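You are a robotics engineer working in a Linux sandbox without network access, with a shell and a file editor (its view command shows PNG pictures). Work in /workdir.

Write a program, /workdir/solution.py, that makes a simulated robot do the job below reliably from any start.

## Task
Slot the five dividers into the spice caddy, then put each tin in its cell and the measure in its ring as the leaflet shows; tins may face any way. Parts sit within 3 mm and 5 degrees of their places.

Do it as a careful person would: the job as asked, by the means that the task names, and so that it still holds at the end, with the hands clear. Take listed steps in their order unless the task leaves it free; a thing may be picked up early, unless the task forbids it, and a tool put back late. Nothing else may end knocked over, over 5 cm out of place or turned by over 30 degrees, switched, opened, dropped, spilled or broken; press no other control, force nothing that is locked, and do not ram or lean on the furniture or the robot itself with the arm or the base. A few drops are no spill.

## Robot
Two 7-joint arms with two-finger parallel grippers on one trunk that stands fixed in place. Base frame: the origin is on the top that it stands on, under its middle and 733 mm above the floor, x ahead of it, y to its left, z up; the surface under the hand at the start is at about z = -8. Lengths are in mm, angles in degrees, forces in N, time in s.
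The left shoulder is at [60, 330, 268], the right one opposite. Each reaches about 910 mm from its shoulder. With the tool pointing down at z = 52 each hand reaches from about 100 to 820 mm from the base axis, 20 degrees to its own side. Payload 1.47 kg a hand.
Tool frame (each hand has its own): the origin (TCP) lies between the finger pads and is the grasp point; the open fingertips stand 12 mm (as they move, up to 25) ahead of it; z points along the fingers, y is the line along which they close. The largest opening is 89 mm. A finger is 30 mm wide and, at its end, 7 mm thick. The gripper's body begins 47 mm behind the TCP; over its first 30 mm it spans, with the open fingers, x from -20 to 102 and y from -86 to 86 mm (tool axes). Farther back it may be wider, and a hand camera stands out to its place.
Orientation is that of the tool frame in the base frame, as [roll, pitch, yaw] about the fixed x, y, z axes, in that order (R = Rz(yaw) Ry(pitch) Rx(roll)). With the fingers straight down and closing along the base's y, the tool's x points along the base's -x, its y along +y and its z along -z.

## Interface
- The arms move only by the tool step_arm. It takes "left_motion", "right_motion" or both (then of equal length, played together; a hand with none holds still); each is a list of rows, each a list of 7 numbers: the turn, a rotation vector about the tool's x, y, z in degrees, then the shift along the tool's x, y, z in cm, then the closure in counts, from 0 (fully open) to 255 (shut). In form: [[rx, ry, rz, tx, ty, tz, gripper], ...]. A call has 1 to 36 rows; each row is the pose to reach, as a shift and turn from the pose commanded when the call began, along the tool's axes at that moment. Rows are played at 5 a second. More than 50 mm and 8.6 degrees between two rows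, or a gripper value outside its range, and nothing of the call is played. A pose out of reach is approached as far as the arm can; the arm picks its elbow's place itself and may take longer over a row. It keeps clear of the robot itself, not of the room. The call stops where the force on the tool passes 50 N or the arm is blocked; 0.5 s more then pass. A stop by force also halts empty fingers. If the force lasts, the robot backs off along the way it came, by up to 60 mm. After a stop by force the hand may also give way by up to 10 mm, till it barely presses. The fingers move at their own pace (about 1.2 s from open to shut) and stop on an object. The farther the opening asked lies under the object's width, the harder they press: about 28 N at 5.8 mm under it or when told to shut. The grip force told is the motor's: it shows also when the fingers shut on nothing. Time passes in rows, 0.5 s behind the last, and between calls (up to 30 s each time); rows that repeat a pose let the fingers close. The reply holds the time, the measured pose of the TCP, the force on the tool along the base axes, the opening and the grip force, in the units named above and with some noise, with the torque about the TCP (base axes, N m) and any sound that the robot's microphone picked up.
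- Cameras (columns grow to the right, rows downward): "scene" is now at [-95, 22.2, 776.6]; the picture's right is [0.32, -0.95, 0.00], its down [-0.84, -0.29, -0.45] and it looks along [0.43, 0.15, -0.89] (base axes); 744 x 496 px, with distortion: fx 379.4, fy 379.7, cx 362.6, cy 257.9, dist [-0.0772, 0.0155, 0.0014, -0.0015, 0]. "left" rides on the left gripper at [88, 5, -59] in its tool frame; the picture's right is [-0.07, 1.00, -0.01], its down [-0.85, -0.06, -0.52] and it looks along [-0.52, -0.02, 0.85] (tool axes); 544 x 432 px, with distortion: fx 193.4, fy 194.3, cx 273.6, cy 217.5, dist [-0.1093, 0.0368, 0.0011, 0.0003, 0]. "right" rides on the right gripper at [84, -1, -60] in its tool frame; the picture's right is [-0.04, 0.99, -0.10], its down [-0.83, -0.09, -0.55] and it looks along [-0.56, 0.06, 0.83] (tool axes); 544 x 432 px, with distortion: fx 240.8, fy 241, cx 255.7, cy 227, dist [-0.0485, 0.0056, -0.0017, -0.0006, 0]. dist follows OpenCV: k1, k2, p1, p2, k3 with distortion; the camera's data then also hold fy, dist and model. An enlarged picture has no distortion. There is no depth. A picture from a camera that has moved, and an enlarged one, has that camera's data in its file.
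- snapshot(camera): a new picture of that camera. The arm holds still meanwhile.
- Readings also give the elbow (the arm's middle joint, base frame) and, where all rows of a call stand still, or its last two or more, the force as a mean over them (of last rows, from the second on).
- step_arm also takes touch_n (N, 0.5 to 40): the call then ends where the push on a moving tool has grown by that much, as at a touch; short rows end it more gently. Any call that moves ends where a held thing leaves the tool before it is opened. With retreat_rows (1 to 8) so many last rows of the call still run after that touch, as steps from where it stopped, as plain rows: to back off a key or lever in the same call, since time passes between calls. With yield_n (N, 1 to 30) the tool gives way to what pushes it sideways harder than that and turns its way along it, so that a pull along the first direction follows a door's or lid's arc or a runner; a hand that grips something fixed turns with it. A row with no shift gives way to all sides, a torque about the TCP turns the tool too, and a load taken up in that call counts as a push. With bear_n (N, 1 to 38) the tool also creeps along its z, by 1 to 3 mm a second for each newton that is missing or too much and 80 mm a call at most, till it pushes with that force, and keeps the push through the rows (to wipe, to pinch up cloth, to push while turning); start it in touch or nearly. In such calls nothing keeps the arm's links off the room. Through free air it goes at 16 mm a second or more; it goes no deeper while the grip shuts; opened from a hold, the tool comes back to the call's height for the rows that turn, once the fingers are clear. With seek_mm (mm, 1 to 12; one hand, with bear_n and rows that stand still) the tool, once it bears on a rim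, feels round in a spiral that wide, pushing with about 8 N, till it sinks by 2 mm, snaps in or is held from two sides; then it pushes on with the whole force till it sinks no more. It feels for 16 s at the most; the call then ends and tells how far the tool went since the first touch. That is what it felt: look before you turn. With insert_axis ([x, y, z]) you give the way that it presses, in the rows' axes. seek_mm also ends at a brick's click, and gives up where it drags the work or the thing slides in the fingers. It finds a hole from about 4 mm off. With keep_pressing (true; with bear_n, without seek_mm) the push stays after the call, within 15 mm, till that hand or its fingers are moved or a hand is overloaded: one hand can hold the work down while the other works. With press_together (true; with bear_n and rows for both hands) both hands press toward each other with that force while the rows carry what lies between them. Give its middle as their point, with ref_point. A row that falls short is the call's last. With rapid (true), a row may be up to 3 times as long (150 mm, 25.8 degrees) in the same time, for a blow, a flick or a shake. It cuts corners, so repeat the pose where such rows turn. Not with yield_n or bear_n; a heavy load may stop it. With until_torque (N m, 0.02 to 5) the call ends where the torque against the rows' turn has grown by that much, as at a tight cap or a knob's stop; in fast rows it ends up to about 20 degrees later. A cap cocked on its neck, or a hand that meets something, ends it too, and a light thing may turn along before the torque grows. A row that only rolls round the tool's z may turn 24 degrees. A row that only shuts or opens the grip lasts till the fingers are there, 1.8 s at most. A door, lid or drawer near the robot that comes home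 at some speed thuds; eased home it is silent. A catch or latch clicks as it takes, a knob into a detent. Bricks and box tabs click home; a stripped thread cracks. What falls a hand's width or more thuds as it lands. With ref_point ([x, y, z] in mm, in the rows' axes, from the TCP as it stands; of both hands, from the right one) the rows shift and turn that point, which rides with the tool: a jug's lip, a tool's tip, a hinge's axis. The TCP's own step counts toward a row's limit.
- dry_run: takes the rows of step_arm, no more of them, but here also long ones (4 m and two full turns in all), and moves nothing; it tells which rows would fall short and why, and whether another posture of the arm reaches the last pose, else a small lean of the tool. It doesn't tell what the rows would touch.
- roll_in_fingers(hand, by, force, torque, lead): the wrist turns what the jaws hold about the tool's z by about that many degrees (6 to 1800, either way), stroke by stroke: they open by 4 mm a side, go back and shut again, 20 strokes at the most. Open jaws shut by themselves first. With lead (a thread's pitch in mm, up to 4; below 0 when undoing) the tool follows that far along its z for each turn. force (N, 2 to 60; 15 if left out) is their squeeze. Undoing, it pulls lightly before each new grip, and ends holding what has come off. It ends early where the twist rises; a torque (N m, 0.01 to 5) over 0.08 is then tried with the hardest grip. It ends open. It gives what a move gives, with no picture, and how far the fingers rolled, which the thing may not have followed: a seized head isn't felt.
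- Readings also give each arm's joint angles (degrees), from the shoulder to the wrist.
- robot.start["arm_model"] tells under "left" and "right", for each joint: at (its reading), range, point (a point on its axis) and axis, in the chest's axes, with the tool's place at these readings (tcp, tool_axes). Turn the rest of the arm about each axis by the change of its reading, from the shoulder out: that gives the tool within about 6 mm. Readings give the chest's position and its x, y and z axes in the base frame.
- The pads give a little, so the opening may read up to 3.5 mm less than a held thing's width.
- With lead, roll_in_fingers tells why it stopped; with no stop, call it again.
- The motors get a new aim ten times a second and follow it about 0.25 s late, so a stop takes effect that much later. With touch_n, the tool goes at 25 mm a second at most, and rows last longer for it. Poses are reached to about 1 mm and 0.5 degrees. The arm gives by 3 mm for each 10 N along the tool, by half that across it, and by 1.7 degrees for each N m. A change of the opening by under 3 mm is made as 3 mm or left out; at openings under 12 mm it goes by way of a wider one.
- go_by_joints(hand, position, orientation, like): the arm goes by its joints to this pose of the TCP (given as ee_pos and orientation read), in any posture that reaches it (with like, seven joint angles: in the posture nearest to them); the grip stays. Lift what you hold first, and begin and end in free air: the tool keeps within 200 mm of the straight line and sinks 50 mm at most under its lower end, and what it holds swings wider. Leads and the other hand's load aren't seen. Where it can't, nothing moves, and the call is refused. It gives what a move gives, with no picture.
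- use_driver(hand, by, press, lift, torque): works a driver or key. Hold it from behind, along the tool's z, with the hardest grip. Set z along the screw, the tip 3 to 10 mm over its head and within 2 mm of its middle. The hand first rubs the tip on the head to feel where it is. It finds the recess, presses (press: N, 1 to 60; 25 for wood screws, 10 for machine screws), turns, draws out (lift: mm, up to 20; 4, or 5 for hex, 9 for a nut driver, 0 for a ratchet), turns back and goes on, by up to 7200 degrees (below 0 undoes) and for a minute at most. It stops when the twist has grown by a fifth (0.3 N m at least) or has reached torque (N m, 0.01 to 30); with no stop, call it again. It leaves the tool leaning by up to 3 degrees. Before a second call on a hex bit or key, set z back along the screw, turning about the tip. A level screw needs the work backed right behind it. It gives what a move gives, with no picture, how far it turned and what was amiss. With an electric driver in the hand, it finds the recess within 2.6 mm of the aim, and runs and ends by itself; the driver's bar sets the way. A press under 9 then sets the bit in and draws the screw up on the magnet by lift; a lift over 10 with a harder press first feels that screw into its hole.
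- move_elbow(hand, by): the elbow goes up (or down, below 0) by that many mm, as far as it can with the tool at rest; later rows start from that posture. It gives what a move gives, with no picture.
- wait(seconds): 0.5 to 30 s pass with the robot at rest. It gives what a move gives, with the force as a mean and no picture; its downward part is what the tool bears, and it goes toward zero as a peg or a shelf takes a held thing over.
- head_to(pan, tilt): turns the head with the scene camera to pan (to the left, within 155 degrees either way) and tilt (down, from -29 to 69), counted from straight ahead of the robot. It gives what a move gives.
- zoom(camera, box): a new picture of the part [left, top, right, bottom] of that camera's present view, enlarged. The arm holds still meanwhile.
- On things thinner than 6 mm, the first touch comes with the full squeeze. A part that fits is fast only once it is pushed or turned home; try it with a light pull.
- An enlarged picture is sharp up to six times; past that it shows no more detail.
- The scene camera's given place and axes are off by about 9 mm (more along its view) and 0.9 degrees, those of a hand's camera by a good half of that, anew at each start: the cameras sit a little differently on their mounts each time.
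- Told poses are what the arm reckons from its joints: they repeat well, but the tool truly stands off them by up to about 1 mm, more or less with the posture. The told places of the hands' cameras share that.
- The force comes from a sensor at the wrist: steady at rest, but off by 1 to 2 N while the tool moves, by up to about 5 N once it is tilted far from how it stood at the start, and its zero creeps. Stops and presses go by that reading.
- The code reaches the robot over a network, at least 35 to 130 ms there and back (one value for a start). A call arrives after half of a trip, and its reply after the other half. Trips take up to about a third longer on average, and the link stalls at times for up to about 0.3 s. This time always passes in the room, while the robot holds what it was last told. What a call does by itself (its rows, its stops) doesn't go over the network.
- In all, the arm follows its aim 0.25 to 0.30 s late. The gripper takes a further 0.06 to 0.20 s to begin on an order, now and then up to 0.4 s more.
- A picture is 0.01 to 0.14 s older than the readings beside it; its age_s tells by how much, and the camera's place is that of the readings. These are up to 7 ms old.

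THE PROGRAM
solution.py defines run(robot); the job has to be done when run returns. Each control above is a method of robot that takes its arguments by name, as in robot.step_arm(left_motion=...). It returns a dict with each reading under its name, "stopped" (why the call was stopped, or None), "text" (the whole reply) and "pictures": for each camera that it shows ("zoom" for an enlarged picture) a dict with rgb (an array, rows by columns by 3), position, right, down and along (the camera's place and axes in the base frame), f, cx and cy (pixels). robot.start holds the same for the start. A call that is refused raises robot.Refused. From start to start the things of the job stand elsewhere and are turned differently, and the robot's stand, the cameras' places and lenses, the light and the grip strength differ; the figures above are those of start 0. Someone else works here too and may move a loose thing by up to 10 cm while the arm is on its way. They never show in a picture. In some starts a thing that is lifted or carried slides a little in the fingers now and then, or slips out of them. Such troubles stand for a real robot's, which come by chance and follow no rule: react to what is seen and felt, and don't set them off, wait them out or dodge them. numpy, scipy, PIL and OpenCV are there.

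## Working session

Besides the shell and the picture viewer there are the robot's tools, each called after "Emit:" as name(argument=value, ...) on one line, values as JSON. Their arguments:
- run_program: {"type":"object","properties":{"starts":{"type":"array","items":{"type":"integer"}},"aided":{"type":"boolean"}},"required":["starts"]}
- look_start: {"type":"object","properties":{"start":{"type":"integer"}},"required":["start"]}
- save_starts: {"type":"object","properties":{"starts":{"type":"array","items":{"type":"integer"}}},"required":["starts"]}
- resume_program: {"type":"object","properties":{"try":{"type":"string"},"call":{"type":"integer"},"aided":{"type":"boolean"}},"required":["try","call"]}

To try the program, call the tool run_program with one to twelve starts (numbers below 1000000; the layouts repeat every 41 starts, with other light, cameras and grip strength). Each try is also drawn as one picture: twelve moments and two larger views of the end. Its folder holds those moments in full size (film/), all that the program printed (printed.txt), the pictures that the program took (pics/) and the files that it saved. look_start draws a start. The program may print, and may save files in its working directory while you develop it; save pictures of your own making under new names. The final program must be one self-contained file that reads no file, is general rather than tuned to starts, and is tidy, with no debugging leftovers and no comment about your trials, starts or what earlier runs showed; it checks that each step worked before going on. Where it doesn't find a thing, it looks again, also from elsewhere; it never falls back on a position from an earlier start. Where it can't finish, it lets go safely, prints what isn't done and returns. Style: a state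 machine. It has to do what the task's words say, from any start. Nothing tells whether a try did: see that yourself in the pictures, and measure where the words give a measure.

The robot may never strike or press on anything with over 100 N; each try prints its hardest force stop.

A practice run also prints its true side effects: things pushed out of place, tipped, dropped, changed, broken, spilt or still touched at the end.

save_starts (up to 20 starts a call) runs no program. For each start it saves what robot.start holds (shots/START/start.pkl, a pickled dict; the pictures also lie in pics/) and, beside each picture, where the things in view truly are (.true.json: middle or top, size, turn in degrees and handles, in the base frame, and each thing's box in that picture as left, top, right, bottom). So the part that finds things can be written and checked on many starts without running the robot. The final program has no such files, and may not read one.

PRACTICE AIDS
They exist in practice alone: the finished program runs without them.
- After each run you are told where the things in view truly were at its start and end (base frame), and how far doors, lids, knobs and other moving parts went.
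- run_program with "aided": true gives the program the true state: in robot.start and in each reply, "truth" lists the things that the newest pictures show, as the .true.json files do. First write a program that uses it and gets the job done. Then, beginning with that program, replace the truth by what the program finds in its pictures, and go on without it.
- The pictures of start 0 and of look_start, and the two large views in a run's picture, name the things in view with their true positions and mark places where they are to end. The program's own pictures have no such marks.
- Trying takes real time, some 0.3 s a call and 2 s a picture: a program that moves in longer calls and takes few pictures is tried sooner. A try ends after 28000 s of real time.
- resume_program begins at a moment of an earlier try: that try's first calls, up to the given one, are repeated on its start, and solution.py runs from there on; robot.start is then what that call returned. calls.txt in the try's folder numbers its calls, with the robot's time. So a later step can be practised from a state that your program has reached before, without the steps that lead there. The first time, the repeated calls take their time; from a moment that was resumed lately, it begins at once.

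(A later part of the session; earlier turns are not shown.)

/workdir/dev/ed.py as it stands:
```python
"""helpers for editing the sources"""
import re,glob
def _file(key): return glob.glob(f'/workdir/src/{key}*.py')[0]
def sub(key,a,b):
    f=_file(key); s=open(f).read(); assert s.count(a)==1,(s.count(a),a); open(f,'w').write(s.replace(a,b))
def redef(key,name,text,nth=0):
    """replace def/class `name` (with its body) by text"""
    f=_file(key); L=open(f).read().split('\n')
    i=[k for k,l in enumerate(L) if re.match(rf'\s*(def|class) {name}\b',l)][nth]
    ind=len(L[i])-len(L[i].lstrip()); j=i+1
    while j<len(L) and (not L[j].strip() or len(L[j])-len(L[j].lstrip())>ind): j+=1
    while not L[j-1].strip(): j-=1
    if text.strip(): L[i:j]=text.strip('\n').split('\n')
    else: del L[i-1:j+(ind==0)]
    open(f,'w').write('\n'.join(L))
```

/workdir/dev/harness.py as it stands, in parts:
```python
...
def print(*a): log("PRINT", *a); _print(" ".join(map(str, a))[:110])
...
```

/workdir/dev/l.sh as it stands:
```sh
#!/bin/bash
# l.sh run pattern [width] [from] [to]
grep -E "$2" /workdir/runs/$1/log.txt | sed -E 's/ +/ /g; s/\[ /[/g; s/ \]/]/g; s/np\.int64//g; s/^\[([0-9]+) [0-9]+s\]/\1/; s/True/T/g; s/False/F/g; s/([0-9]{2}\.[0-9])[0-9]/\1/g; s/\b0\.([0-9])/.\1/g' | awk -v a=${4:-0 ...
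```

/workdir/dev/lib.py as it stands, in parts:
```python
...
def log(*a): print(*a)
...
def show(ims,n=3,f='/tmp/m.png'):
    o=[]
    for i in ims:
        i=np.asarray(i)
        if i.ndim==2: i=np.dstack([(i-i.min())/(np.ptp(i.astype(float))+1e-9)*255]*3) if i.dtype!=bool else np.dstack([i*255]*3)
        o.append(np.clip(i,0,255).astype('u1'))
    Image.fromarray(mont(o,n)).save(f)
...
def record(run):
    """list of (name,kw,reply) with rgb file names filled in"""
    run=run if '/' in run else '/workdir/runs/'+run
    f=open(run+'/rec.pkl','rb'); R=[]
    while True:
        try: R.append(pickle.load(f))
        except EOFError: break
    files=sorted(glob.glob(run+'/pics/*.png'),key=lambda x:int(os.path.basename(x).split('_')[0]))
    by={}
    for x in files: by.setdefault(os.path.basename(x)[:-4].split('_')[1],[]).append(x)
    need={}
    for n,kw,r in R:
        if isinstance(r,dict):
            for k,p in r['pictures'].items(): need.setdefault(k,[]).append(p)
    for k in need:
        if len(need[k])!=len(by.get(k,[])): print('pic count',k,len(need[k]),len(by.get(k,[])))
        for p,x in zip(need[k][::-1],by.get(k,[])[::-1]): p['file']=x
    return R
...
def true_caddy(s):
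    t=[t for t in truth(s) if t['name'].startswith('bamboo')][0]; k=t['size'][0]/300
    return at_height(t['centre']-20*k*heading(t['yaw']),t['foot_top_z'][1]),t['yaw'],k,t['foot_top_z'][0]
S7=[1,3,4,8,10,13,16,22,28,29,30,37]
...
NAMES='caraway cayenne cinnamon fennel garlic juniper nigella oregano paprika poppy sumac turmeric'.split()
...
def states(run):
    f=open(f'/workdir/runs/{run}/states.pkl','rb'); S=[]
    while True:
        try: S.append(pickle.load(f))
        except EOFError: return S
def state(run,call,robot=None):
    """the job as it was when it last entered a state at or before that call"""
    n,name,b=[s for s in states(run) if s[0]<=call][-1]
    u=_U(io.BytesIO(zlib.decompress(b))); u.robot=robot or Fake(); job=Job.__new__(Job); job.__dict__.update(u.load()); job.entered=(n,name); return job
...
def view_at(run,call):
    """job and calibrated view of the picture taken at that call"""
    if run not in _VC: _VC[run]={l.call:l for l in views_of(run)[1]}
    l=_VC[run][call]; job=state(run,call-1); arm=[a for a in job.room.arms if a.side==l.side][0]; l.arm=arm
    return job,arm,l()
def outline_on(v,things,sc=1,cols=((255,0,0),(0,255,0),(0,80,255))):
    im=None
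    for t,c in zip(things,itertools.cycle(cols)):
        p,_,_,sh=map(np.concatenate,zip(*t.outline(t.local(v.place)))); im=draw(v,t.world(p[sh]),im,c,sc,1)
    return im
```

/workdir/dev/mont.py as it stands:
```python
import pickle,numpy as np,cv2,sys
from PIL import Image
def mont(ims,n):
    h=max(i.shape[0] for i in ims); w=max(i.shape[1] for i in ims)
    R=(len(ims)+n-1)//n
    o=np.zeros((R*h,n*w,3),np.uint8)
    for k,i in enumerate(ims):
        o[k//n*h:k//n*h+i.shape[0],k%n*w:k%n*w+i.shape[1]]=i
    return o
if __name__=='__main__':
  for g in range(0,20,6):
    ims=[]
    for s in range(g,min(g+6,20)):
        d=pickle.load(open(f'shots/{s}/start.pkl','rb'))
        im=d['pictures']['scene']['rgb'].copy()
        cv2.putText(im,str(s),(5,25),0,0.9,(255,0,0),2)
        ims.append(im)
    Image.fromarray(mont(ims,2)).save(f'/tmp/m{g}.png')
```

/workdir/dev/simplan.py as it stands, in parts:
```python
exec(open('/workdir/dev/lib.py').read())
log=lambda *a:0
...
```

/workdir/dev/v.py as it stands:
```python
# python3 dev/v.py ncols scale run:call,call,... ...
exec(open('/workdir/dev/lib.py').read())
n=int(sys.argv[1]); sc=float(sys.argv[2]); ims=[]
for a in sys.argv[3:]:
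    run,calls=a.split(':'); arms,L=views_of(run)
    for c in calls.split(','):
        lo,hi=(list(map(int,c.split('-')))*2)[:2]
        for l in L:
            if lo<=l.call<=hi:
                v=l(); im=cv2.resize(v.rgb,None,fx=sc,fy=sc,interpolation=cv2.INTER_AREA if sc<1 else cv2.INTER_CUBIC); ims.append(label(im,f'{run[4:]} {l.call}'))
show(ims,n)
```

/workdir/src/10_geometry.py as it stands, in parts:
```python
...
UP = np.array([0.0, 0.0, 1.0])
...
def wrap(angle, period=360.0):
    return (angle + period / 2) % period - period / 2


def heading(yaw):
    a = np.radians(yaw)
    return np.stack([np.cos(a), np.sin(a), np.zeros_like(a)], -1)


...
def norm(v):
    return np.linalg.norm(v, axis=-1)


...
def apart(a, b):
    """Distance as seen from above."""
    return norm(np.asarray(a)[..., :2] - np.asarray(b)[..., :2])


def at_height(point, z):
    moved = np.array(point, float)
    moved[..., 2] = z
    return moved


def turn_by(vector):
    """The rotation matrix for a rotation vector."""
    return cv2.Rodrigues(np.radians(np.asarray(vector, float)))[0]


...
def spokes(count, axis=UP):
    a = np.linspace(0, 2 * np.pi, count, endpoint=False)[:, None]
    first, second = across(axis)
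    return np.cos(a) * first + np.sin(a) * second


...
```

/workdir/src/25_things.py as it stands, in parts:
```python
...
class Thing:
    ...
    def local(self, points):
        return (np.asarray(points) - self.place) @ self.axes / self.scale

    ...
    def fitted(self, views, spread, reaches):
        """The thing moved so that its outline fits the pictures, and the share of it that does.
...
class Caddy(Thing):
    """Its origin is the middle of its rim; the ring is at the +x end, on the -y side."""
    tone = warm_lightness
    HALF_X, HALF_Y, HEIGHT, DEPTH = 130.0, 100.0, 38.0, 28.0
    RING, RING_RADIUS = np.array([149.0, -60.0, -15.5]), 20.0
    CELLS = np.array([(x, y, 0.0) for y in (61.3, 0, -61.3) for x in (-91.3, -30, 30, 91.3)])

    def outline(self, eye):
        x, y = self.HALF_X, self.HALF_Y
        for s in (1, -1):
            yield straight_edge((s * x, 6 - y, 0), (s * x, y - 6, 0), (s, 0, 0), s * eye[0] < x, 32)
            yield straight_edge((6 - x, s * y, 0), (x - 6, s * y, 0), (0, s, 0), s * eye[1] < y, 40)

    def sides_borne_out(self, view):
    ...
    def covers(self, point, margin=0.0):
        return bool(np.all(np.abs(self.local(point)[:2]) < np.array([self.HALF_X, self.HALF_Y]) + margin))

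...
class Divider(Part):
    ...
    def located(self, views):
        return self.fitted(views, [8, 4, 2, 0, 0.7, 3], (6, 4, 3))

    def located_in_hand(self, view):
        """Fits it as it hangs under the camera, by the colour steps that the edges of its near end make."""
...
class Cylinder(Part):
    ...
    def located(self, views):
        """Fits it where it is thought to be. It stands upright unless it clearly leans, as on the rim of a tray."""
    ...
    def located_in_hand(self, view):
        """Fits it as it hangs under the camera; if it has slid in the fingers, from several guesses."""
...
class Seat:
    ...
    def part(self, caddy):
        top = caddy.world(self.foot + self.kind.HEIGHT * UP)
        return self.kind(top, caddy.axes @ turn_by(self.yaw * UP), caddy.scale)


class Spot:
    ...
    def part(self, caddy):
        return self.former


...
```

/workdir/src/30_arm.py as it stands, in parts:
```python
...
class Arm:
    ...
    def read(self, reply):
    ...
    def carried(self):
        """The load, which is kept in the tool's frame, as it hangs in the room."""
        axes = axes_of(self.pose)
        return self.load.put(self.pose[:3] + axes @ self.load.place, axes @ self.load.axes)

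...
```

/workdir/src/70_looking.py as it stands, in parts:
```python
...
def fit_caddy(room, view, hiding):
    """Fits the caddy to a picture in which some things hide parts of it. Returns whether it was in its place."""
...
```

```bash
cd /workdir && cat runs/017_start7/printed.txt | tail -3; tail -2 runs/017_start7/calls.txt | cut -c1-200; ls runs/017_start7/pics | tail -4; cat > dev/acc.py <<'E'
exec(open('/workdir/dev/lib.py').read())
for run in sys.argv[1:]:
    R=record(run); T={}; cad=None
    for name,kw,r in R:
        if isinstance(r,dict) and r.get('truth') and r['pictures']:
            tr=r['truth']['things'] if isinstance(r['truth'],dict) else r['truth']
            for t in tr:
                if t['name'].startswith('bamboo'): cad=t
            if cad is None: continue
            k=cad['size'][0]/300; C=Caddy(at_height(cad['centre']-20*k*heading(cad['yaw']),cad['foot_top_z'][1]),turn_by(UP*cad['yaw']),k)
            for t in tr:
                l=C.local(t['centre'])
                if t is not cad and (C.covers(t['centre']) or apart(l,Caddy.RING)<20):
                    key=t['name'].split()[0]+(str(round(l[1]/30)) if 'long' in t['name'] else str(round(l[0]/60)) if 'short' in t['name'] else '')
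                    T[key]=(l,wrap(t['yaw']-cad['yaw'],90),t['tilt'])
    o=[]
    for key,(l,yaw,tilt) in T.items():
        if key in NAMES: l=l-Caddy.CELLS[NAMES.index(key)]
        o.append(f"{key} {l[0]*k:.1f},{l[1]*k:.1f},{l[2]:.1f}"+(f" y{yaw:.0f}" if key not in NAMES else '')+(f" t{tilt:.0f}" if tilt else ''))
    print(run,f'k={k:.3f}','; '.join(o))
E
python3 dev/acc.py 017_start0 017_start2 017_start7; dev/l.sh 017_start2 "CHECK|TROUBLE|in hand" 100 | tr '\n' '|'
```

```text
The caddy is complete.
671 968.4 s snapshot
672 971.8 s go_by_joints
715_right.json
715_right.png
727_right.json
727_right.png
017_start0 k=1.040 long-1 0.8,-31.7,-14.4 y0; long1 0.6,30.6,-14.4 y0; short1 62.6,-0.5,-14.4 y0; short0 1.2,-0.4,-14.4 y0; short-1 -61.2,-0.6,-14.4 y0; fennel 2.3,-0.2,0.0; cinnamon 3.4,0.5,0.0; cayenne 2.5,0.1,0.0; caraway 87.9,-108.1,202.9 t20
017_start2 k=0.933 long1 0.4,28.9,-15.0 y0; long-1 -0.1,-27.7,-15.0 y0; short1 56.0,1.0,-15.0 y0; short0 0.7,0.8,-15.0 y0; short-1 -56.9,0.9,-15.0 y0; fennel 2.3,1.5,0.0; cinnamon 1.0,1.4,0.0; cayenne 2.9,0.5,0.0; caraway 1.6,0.4,0.0; oregano 1.8,-1.1,0.0; nigella 2.6,-1.6,0.0; juniper 1.7,-0.1,0.0; garlic 1.4,0.0,0.0; poppy 0.6,-0.8,0.0; paprika 1.2,-0.3,0.0
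017_start7 k=0.990 long-1 0.4,-30.8,-14.1 y0; long1 0.2,29.4,-14.1 y1; short-1 -58.4,-0.8,-14.1 y0; short0 0.8,-0.7,-14.1 y1; short1 59.0,-0.6,-14.1 y0; caraway -0.4,-1.1,0.0; cayenne -2.0,0.1,0.0; cinnamon -2.1,-0.8,0.0; fennel -1.7,1.5,0.0; garlic -2.3,0.2,0.0; juniper -1.7,-0.5,0.0; nigella -0.8,-0.2,0.0; oregano -0.4,1.1,0.0; paprika -1.8,-1.3,0.0; poppy -1.3,-1.0,0.0
107 in hand [0. 0. 0.] [0. 0. 0.] 1.2 5.5 [-.2 0. 0.]|138 in hand [-.75 0. -0.] [0. 0. 0.] 1.18 5.5 [-.3 .2 0.]|170 in hand [1. -0. 0.] [0. 0. 0.] 1.06 5.5 [-.1 -.1 .5]|202 in hand [2.5 -0. 0.] [0. 0. 0.] 1.13 5.5 [.1 0. .3]|235 in hand [3. -0. 0.] [0. 0. 0.] 1.2 5.5 [-.2 .1 .3]|269 in hand [.24 -.08 .07] [-0. .11 -0.] 1.0 41.2 [0. .2 -.5]|282 CHECK [1.92 -.27 .31] .0 .97|293 in hand [.02 -.08 .61] [0. .26 0.] .96 41.2 [0. .1 .1]|306 CHECK [1.1 -.1 -.19] .0 .89|319 in hand [-.36 -.38 .93] [-0. -.07 0.] .93 40.7 [-.3 .1 -.2]|332 CHECK [2.01 .17 .28] .0 1.0|343 in hand [-.69 -.17 0.] [0. -.14 0.] .96 41.2 [0. -.2 -.1]|357 CHECK [1.39 -.01 .27] .0 1.0|368 in hand [-.5 .29 .34] [0. -.07 -0.] .96 41.2 [.1 0. 0.]|381 CHECK [1.48 .25 .86] .0 .94|392 in hand [.25 .06 1.28] [-0. -.11 0.] 1.0 41.2 [.1 0. .1]|405 CHECK [-.23 .45 11.6] 11.9 .69|416 in hand [-.08 -.13 .17] [0. .01 0.] .98 41.2 [-.3 -.2 -.1]|429 CHECK [1.77 .69 -.08] .0 1.0|440 in hand [-.73 -.12 .46] [0. -.07 0.] .79 41.2 [0. -.3 0.]|454 CHECK [1.42 .42 .87] .0 1.0|465 in hand [-1.15 -.04 .44] [-0. -.2 -0.] .86 41.2 [.1 -.2 -.1]|478 CHECK [2.83 1.17 1.28] .0 1.0|489 in hand [-.32 -.05 -.41] [-0. -.16 0.] .86 41.2 [.1 .2 .1]|502 CHECK [1.44 .44 1.47] .0 1.0|513 in hand [-.2 -.09 -.27] [-0. -.1 -0.] .81 41.2 [-.1 -.1 .2]|527 CHECK [1.01 0. 1.23] .0 1.0|538 in hand [-.32 -.1 .92] [0. -.2 0.] .88 41.2 [.1 0. 0.]|551 CHECK [.93 -.36 .57] .0 1.0|558 TROUBLE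 the fingers missed the tin|585 in hand [.42 .41 .68] [-0. -.83 0.] .83 41.2 [0. 0. .1]|599 CHECK [.97 -1.08 .48] .0 .97|613 in hand [-4.47 .28 -1.56] [-0. -1.19 0.] 1.0 26.0 [.4 .7 .5]|628 CHECK [-.39 -.06 4.54] .0 .94|
```

```bash
cd /workdir && cat > dev/err.py <<'E'
exec(open('/workdir/dev/lib.py').read())
np.set_printoptions(precision=1)
def things(r):
    tr=r.get('truth'); return (tr['things'] if isinstance(tr,dict) else tr) or []
def tcaddy(t):
    k=t['size'][0]/300; return Caddy(at_height(t['centre']-20*k*heading(t['yaw']),t['foot_top_z'][1]),turn_by(UP*t['yaw']),k)
for run in sys.argv[1:]:
    R=[x for x in record(run) if isinstance(x[2],dict)]; S=states(run); print(run)
    for i,(n,name,_) in enumerate(S):
        if name=='lower' and [s[1] for s in S[i+1:i+4]]==['set_down','check','choose']:
            job=state(run,n); arm=job.transfer.arm; T=things(R[n][2]); c=arm.carried(); rot=turn_by(UP*job.transfer.place[3])
            tc=[t for t in T if t['name'].startswith('bamboo')]; tt=[t for t in T if t['name'].endswith(' tin') and norm(t['centre']-c.middle)<12]
            if not tc or not tt: continue
            C=tcaddy(tc[0]); goal=job.transfer.goal
            e_c=(goal.part(job.room.caddy).place-goal.part(C).place)@rot; e_t=(c.middle-tt[0]['centre'])@c.axes
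            n2=S[i+2][0]; trk=(np.array(R[n2][2][arm.side+'_ee_pos'])-job.transfer.place[:3])@rot
            n3=S[i+3][0]; f=[t for t in things(R[n3][2]) if t['name']==tt[0]['name']][0]; fin=(f['centre']-goal.part(C).middle)@rot
            print(n,arm.side[0],job.transfer.place[3:5].round(),'caddy',e_c,'tin',e_t,'track',trk,'final',fin[:2],'unexplained',(fin-e_c+e_t-trk)[:2])
E
python3 dev/err.py 017_start0 017_start2 017_start7
```

```text
017_start0
275 l [-16.  -0.] caddy [ 2.2 -0.8  0.6] tin [ 0.2 -0.2  1. ] track [ 0.3 -0.   0.9] final [ 2.3 -0.2] unexplained [-0.1  0.4]
298 l [-16.   0.] caddy [ 2.1 -0.2  0.6] tin [-0.2 -1.   0.9] track [0.8 0.2 0.5] final [3.4 0.6] unexplained [ 0.4 -0.4]
321 l [-24. -12.] caddy [2.2 0.6 0.8] tin [-0.3  0.5  1.9] track [1.1 0.2 0.8] final [2.5 0.4] unexplained [-1.1  0.1]
017_start2
271 r [28.  0.] caddy [ 0.7 -0.3 -0.5] tin [-0.6 -0.6 -0.1] track [0.2 0.6 0.6] final [ 2.7 -0.6] unexplained [ 1.1 -1.5]
295 r [20.  0.] caddy [ 0.6  0.1 -0.6] tin [-0.5  0.1 -0. ] track [0.1 0.1 0.4] final [1.6 0.5] unexplained [0.3 0.4]
321 l [-32.  -0.] caddy [1.8 0.1 1.4] tin [-0.4 -0.4  1.6] track [-0.3 -0.2 -0.6] final [2.6 1.2] unexplained [0.8 0.9]
345 l [-40.  -0.] caddy [1.6 0.3 1.5] tin [ 0.1 -0.5  1.5] track [-1.   0.1 -0.1] final [1.3 1. ] unexplained [0.8 0.1]
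370 l [-70.  -0.] caddy [1.8 1.1 0.6] tin [0.3 0.5 1. ] track [-0.1 -0.1  0.7] final [1.9 0.7] unexplained [0.6 0.2]
394 l [-62.  -0.] caddy [1.7 0.8 1. ] tin [0.5 0.5 1.1] track [ 0.3 -0.   0.4] final [3.  0.8] unexplained [1.4 0.5]
418 l [-62.   0.] caddy [1.3 0.9 1.2] tin [0.  0.9 1.4] track [0.2 0.2 0.3] final [1.3 1.1] unexplained [-0.2  0.9]
442 l [-62.  -0.] caddy [1.2 0.7 1.3] tin [ 0.  -0.2  1.6] track [-1.2 -0.5  0.1] final [1. 1.] unexplained [1.  0.5]
540 l [-62.  -0.] caddy [1.5 0.2 1.1] tin [ 0.1 -0.2  1.6] track [-0.2 -0.1  0.2] final [ 1.  -0.1] unexplained [-0.2 -0.4]
587 l [28. 23.] caddy [-0.  -1.1  1.3] tin [-0.2 -1.2  1.2] track [ 0.2 -0.3 -0.5] final [ 0.6 -1.1] unexplained [ 0.4 -0.9]
017_start7
336 r [33.  0.] caddy [1.5 0.1 0.3] tin [-0.2  0.3  0.7] track [ 2.5 -0.2  0.8] final [ 4.1 -0.2] unexplained [-0.1  0.2]
361 r [33.  0.] caddy [1.1 0.1 0.3] tin [-0.4 -0.4  0.8] track [-0.3  0.6  0.7] final [1.  0.6] unexplained [-0.2 -0.5]
388 l [-34.  12.] caddy [1.1 1.5 1.6] tin [-0.5  0.7  1.1] track [ 1.  -0.4 -0.6] final [1.8 0.9] unexplained [-0.8  0.6]
412 l [-34.   0.] caddy [1. 1. 2.] tin [-0.4  0.2  2. ] track [ 0.2  0.4 -0.6] final [1.4 1.7] unexplained [-0.2  0.5]
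438 l [-34.  -0.] caddy [1.3 0.2 1.8] tin [-0.1  0.4  1.2] track [ 0.6 -0.8 -0.1] final [ 2.3 -0.5] unexplained [0.3 0.5]
463 l [-57.   0.] caddy [-0.2  2.   1. ] tin [-0.9  1.2  1. ] track [ 0.7 -0.2  0.4] final [0.7 2.2] unexplained [-0.7  1.5]
487 l [-49.  -0.] caddy [-0.1  1.4  1.4] tin [-0.   0.5  1.5] track [-0.1 -0.5  0. ] final [0.9 1.5] unexplained [0.9 1.1]
512 l [-49.  -0.] caddy [-0.1  0.9  1.6] tin [-0.4  0.5  0.7] track [ 0.6 -0.3 -0.1] final [0.5 0.7] unexplained [-0.3  0.6]
537 l [-49.  -0.] caddy [ 0.4 -0.1  2. ] tin [-0.7  0.   1.4] track [-0.3  0.3 -0.4] final [ 1.1 -0.5] unexplained [ 0.3 -0.7]
562 l [-57.  -0.] caddy [-0.9  1.6  1.1] tin [-1.   0.4  1.9] track [ 0.5 -0.4  0.5] final [0.1 2.3] unexplained [-0.4  1.4]
586 l [-49.  -0.] caddy [-0.9  1.4  1.3] tin [-1.1  0.5  1.5] track [0.5 0.2 0.3] final [0.3 1.6] unexplained [-0.4  0.6]
```

```bash
cd /workdir && sed -n '/^def read_plan/,/^def match_colours/p' src/40_finding.py; sed -n '/^def match_colours/,$p' src/40_finding.py; grep -n "^def \|^[A-Z_]* =" src/40_finding.py; for s in 0 2 7; do dev/l.sh 017_start$s "read_leaflet|search" | head -2; done
```

```text
def read_plan(view, leaflet):
    """The colours of the lids in the leaflet's picture from above, in the order of the caddy's cells."""
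    patch = leaflet.sheet((125, 50), (85, 65), 0.68)
    scores = cv2.dilate(circle_scores([view], patch), np.ones((3, 3)))
    flip = np.array([1, -1])

    def grid(size):
        _, score, _, middle = cv2.minMaxLoc(np.mean([slide(scores, *(c[:2] * flip * size)) for c in Caddy.CELLS], 0))
        return score, size, middle

    score, size, middle = max(map(grid, np.arange(0.44, 0.56, 0.005)))
    log("plan", score, size, middle)  #dbg
    if score < 0.5:
        return None

    def colour(spot):
        disc = middle + (spot + np.r_[6 * spokes(8), 12 * spokes(16)])[:, :2] * flip * size
        return np.median(view.sample(patch.at(*disc.T))[0], 0)

    sense = min((1, -1), key=lambda s: colour(s * Caddy.RING).sum())
    return np.array([colour(sense * cell) for cell in Caddy.CELLS]) / view.tint


def match_colours(seen, printed):
def match_colours(seen, printed):
    """Pairs seen colours with printed ones, allowing for another light. Returns the pairs of indices."""
    def traits(colours):
        tones = log_colour(np.array(colours))
        return tones - 0.35 * tones.mean(-1, keepdims=True)

    gaps = traits(seen)[:, None] - traits(printed)
    best = (np.inf, None)
    for light in np.linspace(-0.3, 0.6, 10):
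        for _ in range(4):
            pairs = linear_sum_assignment(np.sum((gaps - light) ** 2, -1))
            light = (gaps[pairs].sum(0) + 0.15) / (len(pairs[0]) + 1)
        cost = np.sum((gaps[pairs] - light) ** 2) + np.sum((light - 0.15) ** 2)
        if cost < best[0]:
            best = cost, list(zip(*pairs))
            note = light, norm(gaps[pairs] - light), np.sort(norm(gaps - light), 1)[:, :2].max(1)  #dbg
    log("colours", *note)  #dbg
    return best[1]


3:def blend(views, points, measure):
13:def texture(colours):
21:def find_table(views, middle):
30:def woodiness(colours):
36:def line_mean(image, yaw, length):
45:def find_caddy(views, middle, half, scale=None):
70:def with_ring_placed(caddy, views):
85:def paleness(colours):
89:def find_leaflet(views, caddy, table):
111:def edge_directions(colours):
119:def circle_scores(views, patch):
128:def standing_guesses(kind, views, ground, half, scale):
138:def lying_guesses(kind, views, ground, half, scale):
148:def divider_guesses(family, views, ground, half, scale):
165:def confirmed(guesses, views, known, plausible, limit=40):
181:def read_plan(view, leaflet):
204:def match_colours(seen, printed):
69 read_leaflet
72 search
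66 read_leaflet
73 search
126 read_leaflet
133 search
```

```bash
cd /workdir && python3 dev/v.py 3 1 017_start0:72 017_start2:73 017_start7:133
```

```text
(no output)
```

View /tmp/m.png

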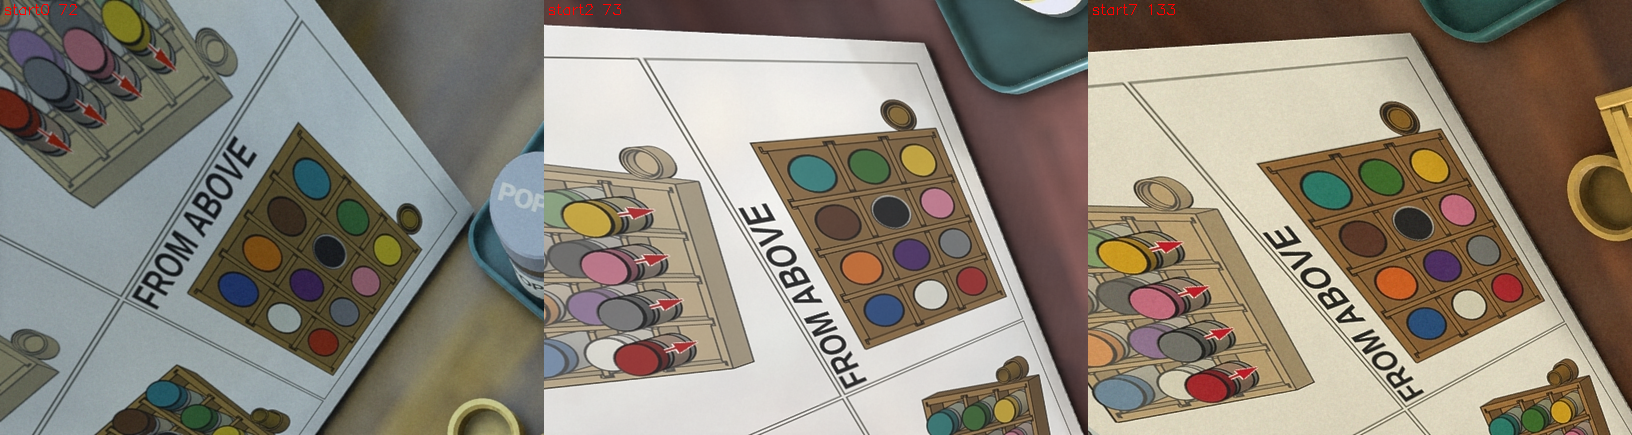

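```bash
cd /workdir && cat > /tmp/a.py <<'E'
exec(open('/workdir/dev/lib.py').read())
ims=[]
for run,call,cs in (('017_start2',73,[(864-544,349),(751-544,143),(932-544,129),(1006-544,296)]),('017_start7',133,[(1417-1088,362),(1258-1088,164),(1440-1088,129),(1544-1088,298)])):
    v=view_at(run,call)[2]; g=v.rgb
    C=np.float32([(-130,100),(130,100),(130,-100),(-130,-100)]); H=cv2.getPerspectiveTransform(C,np.float32(cs))
    def samp(P,H): q=cv2.perspectiveTransform(P.reshape(1,-1,2).astype('f8'),H).reshape(P.shape).astype('f4'); return cv2.remap(g,q,None,cv2.INTER_CUBIC)
    for it in range(3):
        pts=[];off=np.arange(-4,4.01,.1)
        for ax,s,L,M in ((0,1,130,100),(0,-1,130,100),(1,1,100,130),(1,-1,100,130)):
            for t in np.linspace(-M+8,M-8,30):
                if ax==0 and s==1 and -85<t<-35: continue
                P=np.zeros((1,len(off),2)); P[0,:,ax]=s*(L+off); P[0,:,1-ax]=t; p=samp(P,H)[0].mean(1); d=np.gradient(ndimage.gaussian_filter1d(p,3)); k=np.argmax(d)
                pts.append((cv2.perspectiveTransform(P[:,k:k+1],H)[0,0],ax,s*L))
        X=np.array([p[0] for p in pts]);A=np.array([p[1] for p in pts]);V=np.array([p[2] for p in pts])
        def f(c): Hi=cv2.getPerspectiveTransform(np.float32(c.reshape(4,2)),C); return cv2.perspectiveTransform(X[None],Hi)[0][np.arange(len(A)),A]-V
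        c=least_squares(f,np.ravel(cs).astype(float),diff_step=1e-4,loss='soft_l1',f_scale=.3); H=cv2.getPerspectiveTransform(C,np.float32(c.x.reshape(4,2)))
    print(run,np.std(c.fun)); out=[]
    for cell,r in [(c,22.2) for c in Caddy.CELLS]+[(Caddy.RING,19.5)]:
        m=cell[:2].copy()
        for it in range(3):
            sp=spokes(48)[:,:2]; off=np.arange(-3,3.01,.1); P=m+sp[:,None]*(r+off)[:,None]; p=np.log(samp(P,H)+20).mean(-1); d=np.gradient(ndimage.gaussian_filter1d(p,3,axis=1),axis=1)
            o=off[np.argmax(d,1)]; s=least_squares(lambda x:sp@x[:2]+x[2]-o,np.zeros(3),loss='soft_l1',f_scale=.2).x; m+=s[:2]
        out.append(np.r_[m,r+s[2]])
    print(np.array(out).T.round(1))
    P=np.stack(np.meshgrid(np.arange(-140,180,.45),np.arange(110,-110,-.45)),-1); ims.append(samp(P,H))
show(ims,2)
E
python3 /tmp/a.py
```

```text
017_start2 0.06968292477200648
[[-89.3 -29.6  30.   89.7 -89.3 -29.7  30.1  89.6 -89.3 -29.7  30.   89.6 148.3]
 [ 59.6  59.6  59.6  59.6  -0.1  -0.1  -0.1  -0.1 -59.7 -59.7 -59.7 -59.7 -59.7]
 [ 22.5  22.4  22.4  22.5  22.6  22.5  19.9  22.4  22.5  22.5  22.6  22.5  20.2]]
017_start7 0.06180423651247572
[[-89.3 -29.6  30.   89.8 -89.3 -29.7  30.1  89.7 -89.3 -29.7  29.9  89.6 148.3]
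 [ 59.6  59.5  59.6  59.6  -0.1  -0.1  -0.2  -0.1 -59.7 -59.7 -59.7 -59.7 -59.8]
 [ 22.5  22.4  22.4  22.5  22.6  22.4  19.9  22.4  22.4  22.4  22.5  22.4  20.2]]
```

View /tmp/m.png

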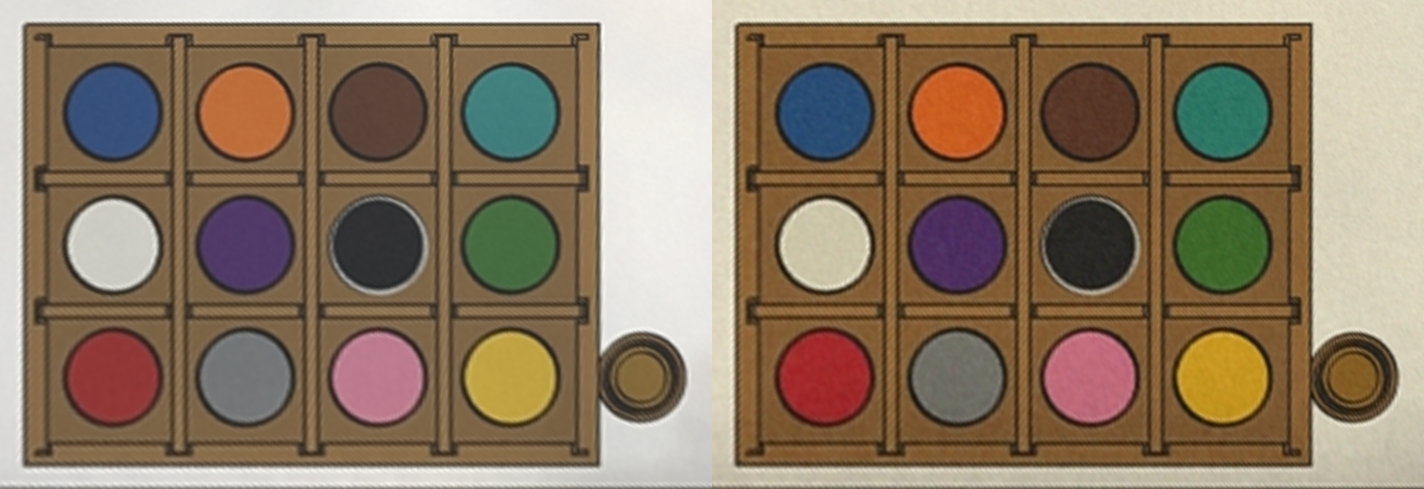

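```bash
cd /workdir && cat > /tmp/e.py <<'E'
exec(open('/workdir/dev/ed.py').read())
sub('25','for y in (61.3, 0, -61.3) for x in (-91.3, -30, 30, 91.3)','for y in (60, 0, -60) for x in (-90, -30, 30, 90)')
E
python3 /tmp/e.py; cat > /tmp/a.py <<'E'
exec(open('/workdir/dev/lib.py').read())
np.set_printoptions(precision=1)
run='017_start7'
R=[x for x in record(run) if isinstance(x[2],dict)]; S=states(run); c=0
for i,(n,name,_) in enumerate(S):
    if name=='lower' and c<5:
        c+=1; job=state(run,n); arm=job.transfer.arm; pl=job.transfer.place; rot=turn_by(UP*pl[3]); print(n,arm.side)
        for k in range(n+1,S[i+2][0]+1):
            nm,kw,r=R[k]; rows=kw.get(arm.side+'_motion')
            print('  ',nm[:5],len(rows) if rows else '',(np.array(r[arm.side+'_ee_pos'])-pl[:3])@rot,np.array(r[arm.side+'_wrist_force'])@rot,r[arm.side+'_orientation'][:2],r[arm.side+'_grip_width'],'STOP' if r['stopped'] else '')
E
python3 /tmp/a.py
```

```text
336 right
   go_by  [ 0.2  0.3 77.9] [-0.3  0.4 -0.1] [179.9, 0.0] 43.2 
   step_ 3 [-0.5 -0.3 35.7] [-0.6  0.  -0.2] [180.0, 0.0] 43.2 
   wait  [-0.3 -0.3 36. ] [-0.6  0.2  0. ] [179.9, -0.1] 43.2 
   step_ 12 [ 0.2 -0.1  5.2] [-0.7  0.4  0.4] [179.9, -0.1] 43.2 
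   step_ 7 [ 1.3 -0.3  0.8] [-2.2  0.6  5.3] [180.0, -0.1] 43.2 
   step_ 2 [ 1.3 -0.2  0.8] [-1.2 -0.2  5.9] [180.0, -0.1] 43.2 
   step_ 7 [ 2.5 -0.2  0.9] [-1.1  0.6  1.8] [180.0, -0.3] 43.2 STOP
   step_ 2 [ 2.5 -0.2  0.8] [-0.5  0.5  0.7] [180.0, -0.3] 52.0 
361 right
   go_by  [-0.1  0.7 78.2] [-0.7  0.2 -0.4] [-180.0, 0.0] 43.6 
   step_ 3 [-0.2 -0.2 35.8] [-0.4  0.4  0. ] [-180.0, 0.0] 43.6 
   wait  [-0.1 -0.2 36.1] [-0.4  0.3  0. ] [-180.0, 0.0] 43.6 
   step_ 12 [-0.2  0.6  4.8] [-0.6  0.  -0.1] [-180.0, 0.0] 43.6 
   step_ 7 [ 1.1 -0.2  0.7] [-2.1  0.9  5.2] [179.9, -0.1] 43.6 
   step_ 2 [ 1.  -0.3  0.8] [0.2 0.7 3.8] [-180.0, -0.3] 43.6 
   step_ 7 [0.7 0.  0.7] [-0.6 -0.4  0.6] [179.8, -0.2] 43.6 STOP
   step_ 2 [-0.3  0.6  0.7] [-0.6  0.   0.6] [179.8, -0.2] 52.0 
388 left
   go_by  [ 0.1  0.5 81.7] [-0.8  0.5 -0.7] [180.0, -12.0] 44.0 
   step_ 3 [ 0.6  0.4 36.1] [-0.8  0.7 -0.4] [180.0, -12.1] 44.0 
   wait  [ 0.4  0.5 36.2] [-0.8  0.6 -0.3] [180.0, -12.1] 44.0 
   step_ 12 [0.2 0.4 4.7] [-0.6  0.5 -0.1] [180.0, -12.1] 44.0 
   step_ 7 [ 1.1  0.1 -0.5] [-1.8  0.6  3.6] [179.9, -12.1] 44.0 
   step_ 7 [ 1.6  0.2 -0.6] [-0.5  0.5  0.4] [179.9, -12.5] 44.0 STOP
   step_ 2 [ 1.  -0.4 -0.6] [-0.6  0.5  0.4] [179.9, -11.8] 52.8 
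412 left
   go_by  [ 0.7 -0.1 78.5] [-0.8  0.5 -0.4] [-179.9, -0.3] 44.0 
   step_ 3 [ 0.6  0.1 36.1] [-0.9  0.6 -0.1] [-179.9, -0.3] 44.0 
   wait  [ 0.6 -0.  36.3] [-0.7  0.7 -0.2] [-179.9, -0.3] 44.0 
   step_ 12 [0.4 0.1 5.5] [-0.8  0.6 -0.2] [-179.9, -0.3] 44.0 
   step_ 7 [ 1.   0.2 -0.4] [-2.4  0.7  4.7] [-180.0, -0.3] 44.0 
   step_ 2 [ 0.9  0.2 -0.4] [-0.6  0.4  3.8] [180.0, -0.4] 44.0 
   step_ 7 [ 0.2  0.4 -0.5] [-0.5  0.5  0.7] [-179.9, -0.4] 44.0 STOP
   step_ 2 [ 0.2  0.4 -0.6] [-0.8  0.5  0.4] [-179.9, -0.4] 52.4 
438 left
   go_by  [-33.2   0.7  97.8] [-0.6  0.4 -0.3] [179.8, -9.8] 44.0 
   go_by  [ 0.7 -0.1 77.9] [-0.6  0.5 -0.1] [179.9, -0.1] 44.0 
   step_ 3 [-0.2  0.3 35.6] [-0.4  0.7 -0.1] [179.9, -0.2] 44.0 
   wait  [-0.2  0.2 35.8] [-0.5  0.6 -0.2] [179.9, -0.1] 44.0 
   step_ 12 [ 0.3 -0.   5.3] [-0.5  0.5 -0.2] [179.9, -0.1] 44.0 
   step_ 7 [ 1.1  0.  -0.1] [-1.9  0.4  5.1] [179.9, -0.2] 44.0 
   step_ 7 [ 1.2  0.1 -0.1] [-0.7  0.6  1.1] [179.9, -0.1] 44.0 STOP
   step_ 2 [ 0.6 -0.8 -0.1] [-0.4  0.6  0.6] [179.9, -0.2] 52.8 
```

```bash
cd /workdir && cat > /tmp/a.py <<'E'
exec(open('/workdir/dev/lib.py').read())
ims=[]
for run,c in (('017_start2',405),('017_start2',628),('017_start7',671)):
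    job,arm,v=view_at(run,c); room=job.room; fit_caddy(room,v,[]); P=[s.part(room.caddy) for s in room.seats[5:] if s.filled or s is job.seat]
    F=[p.fitted([v],[5,5,0.3],(6,3,1.6)) for p in P]
    for p,(f,s) in zip(P,F): print(p.local(f.place).round(1),round(s,2),end='; ')
    print(); ims.append(outline_on(v,[f for f,s in F],1.2,((255,0,0),)))
show(ims,2)
E
python3 /tmp/a.py; dev/l.sh 017_start2 "." 150 603 630;  dev/l.sh 017_start7 "." 150 645 680
```

```text
   caddy [-0.5   0.87 -0.25] 0.04333023904857214 1.0 (np.int64(45), np.int64(67))
[ 0.8 -0.2 -0.1] 0.74; [ 3.8 -1.5  0.2] 0.71; [0.9 0.  0.4] 0.8; [1.4 1.5 0.1] 0.75; [ 2.1 -1.5 -0.2] 0.86; [ 0.9 -1.   0.4] 0.92; 
   caddy [-0.03  0.01 -0.47] -0.01704494258433442 1.0 (np.int64(34), np.int64(31))
[0. 0. 0.] 0.0; [ 2.1  0.7 -0.2] 0.83; [ 0.5  1.7 -0.2] 0.9; [ 1.6  1.8 -0.1] 0.87; [ 0.7 -0.4 -0.1] 0.74; [ 1.3 -0.3 -0. ] 0.8; [ 2.5 -1.4  0. ] 0.63; [ 1.5 -1.4  0. ] 0.86; [ 0.6 -0.1 -0.2] 0.74; [ 0.4 -0.8 -0.1] 0.82; [ 2.2 -0.8  0.3] 0.89; [ 1.8 -1.2  0.2] 1.0; [0.7 0.  0.7] 0.93; 
   caddy [-0.13  0.03  0.17] -0.01923756228069351 1.0 (np.int64(32), np.int64(35))
[0. 0. 0.] 0.0; [-2.4  1.3 -0. ] 0.82; [-1.9  0.3 -0.3] 0.83; [-2.   1.3 -0.1] 0.81; [0. 0. 0.] 0.0; [ 1.2 -1.5 -0.1] 0.64; [-1.4  0.5  0.1] 0.79; [-1.3  0.5  0.4] 0.8; [0. 0. 0.] 0.0; [ 2.3  0.1 -0.1] 0.46; [-1.5  0.3  0.5] 0.79; [-1.5  0.5 -0.1] 1.0; [-0.   0.5  0.3] 0.72; 
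604 close [.47 -1.68 2.] .0 .88 None 
604 grasp
607 grip 26.0 26.2 [-.05 .07 -.23 -0. 0. -.1] [.2 .4 1.2]
609 carry
609 route [[612.9 -224.5 -21.4 -38.6 -2. -0.]
613 in hand [-4.47 .28 -1.56] [-0. -1.19 0.] 1.0 26.0 [.4 .7 .5]
615 caddy [-.39 2.31 -.65] -.08 1.0 ((33), (31))
615 lower
615 route [[583.7 -123.6 -21.4 -20.9 -2.6 -0.]
620 stopped right stopped in row 12 (right hand): the force on the tool changed by as much as was asked; the commanded pose now lies on the row's line
620 set_down
620 work .0 F 8.39 [-.4 .4 -0.] [.04 .06 .01]
621 work 1.8 T 6.29 [-.5 .3 .2] [.04 .06 -.01]
622 work .0 T 3.29 [-.4 -.2 -.2] [-.03 .05 -.01]
623 stopped right stopped in row 6 (right hand): the force on the tool changed by as much as was asked; the commanded pose now lies on the row's line,
623 work .0 F 1.09 [-1. .3 -.5] [.03 .08 -0.]
623 down [.88 .89 1.09 -.12 -.11 0.]
624 check
628 caddy [-.02 0. -.47] -.01 1.0 ((30), (31))
628 CHECK [-.39 -.06 4.54] .0 .94
628 choose
628 finish
629 PRINT The caddy is complete.
629 real 1177.9 cpu 42.0
649 close [.54 .29 2.3] .0 1.0 None 
649 grasp
652 grip 28.0 27.8 [.26 .22 -.17 -.1 .1 -0.] [-.2 -.5 .7]
654 carry
657 in hand [-1.49 -.07 -1.58] [0. 1.43 0.] 1.0 28.0 [-.3 .1 .5]
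659 caddy [1. 1.1 -.78] -.37 .97 ((30), (34))
659 lower
663 set_down
663 work .0 T 4.84 [.1 -.1 -.2] [-0. -.01 .01]
664 work .0 T .54 [-1. 2.4 -5.9] [-.09 -.09 .01]
666 stopped right stopped in row 4 (right hand): the force on the tool changed by as much as was asked; the commanded pose now lies on the row's line,
666 work .0 F .44 [.3 .4 -1.1] [.03 -.06 0.]
666 down [-.18 -.66 .44 .08 .07 -0.]
667 check
671 caddy [-.14 .03 .17] -.02 1.0 ((28), (35))
671 CHECK [.7 -.58 3.29] .0 .79
671 choose
671 finish
672 PRINT The caddy is complete.
672 real 1258.0 cpu 50.4
```

View /tmp/m.png

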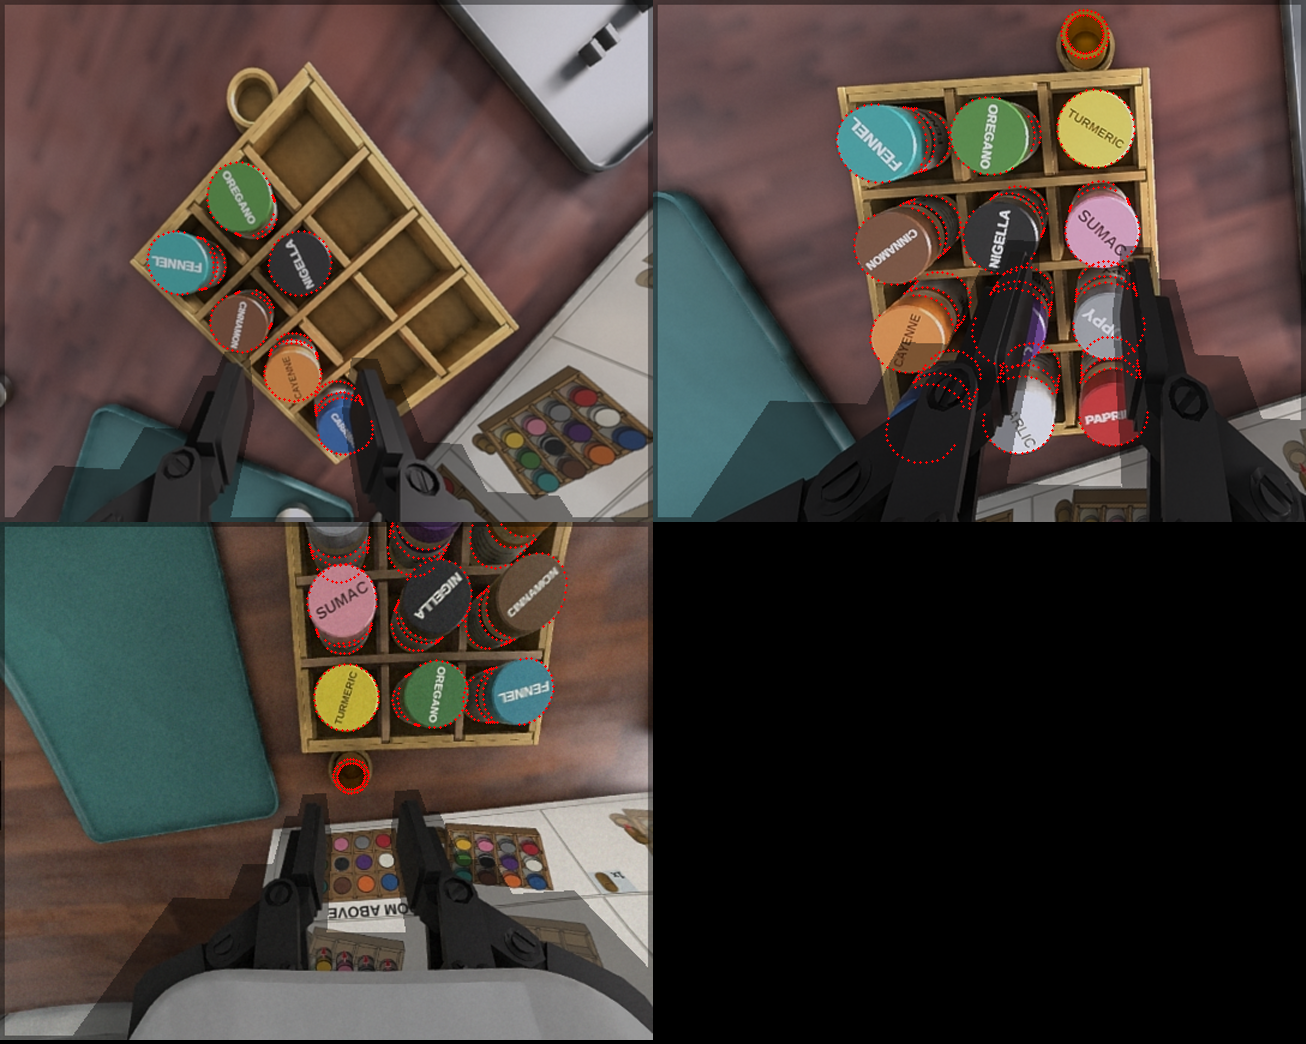

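```bash
cd /workdir && cat > /tmp/a.py <<'E'
exec(open('/workdir/dev/lib.py').read())
ims=[]
for run,c,c2 in (('017_start2',604,613),('017_start7',649,657)):
    job,arm,v=view_at(run,c); p=job.transfer.part; f,s=p.located([v]); ims.append(outline_on(v,[f],1)); print(p.place[2]-job.room.table,f.place[2]-job.room.table,p.scale,[t.former.place[2]-56*p.scale-job.room.table for t in job.room.spots][:4])
    job,arm,v=view_at(run,c2); p=arm.carried(); f,s=p.located_in_hand(v); ims.append(outline_on(v,[f,p],1)); ims.append(v.rgb)
show(ims,3)
E
python3 /tmp/a.py
```

```text
37.006276126994976 38.88239466752853 0.9370827064880454 [np.float64(2.9311098182822093), np.float64(2.5943552380801123), np.float64(4.171915705823665), np.float64(4.108537142897632)]
43.09847407694687 45.38479170630575 0.9929579269710479 [np.float64(3.1586023970212125), np.float64(-0.04126367622185967), np.float64(3.1401993586848107), np.float64(-0.20264290723469003)]
```

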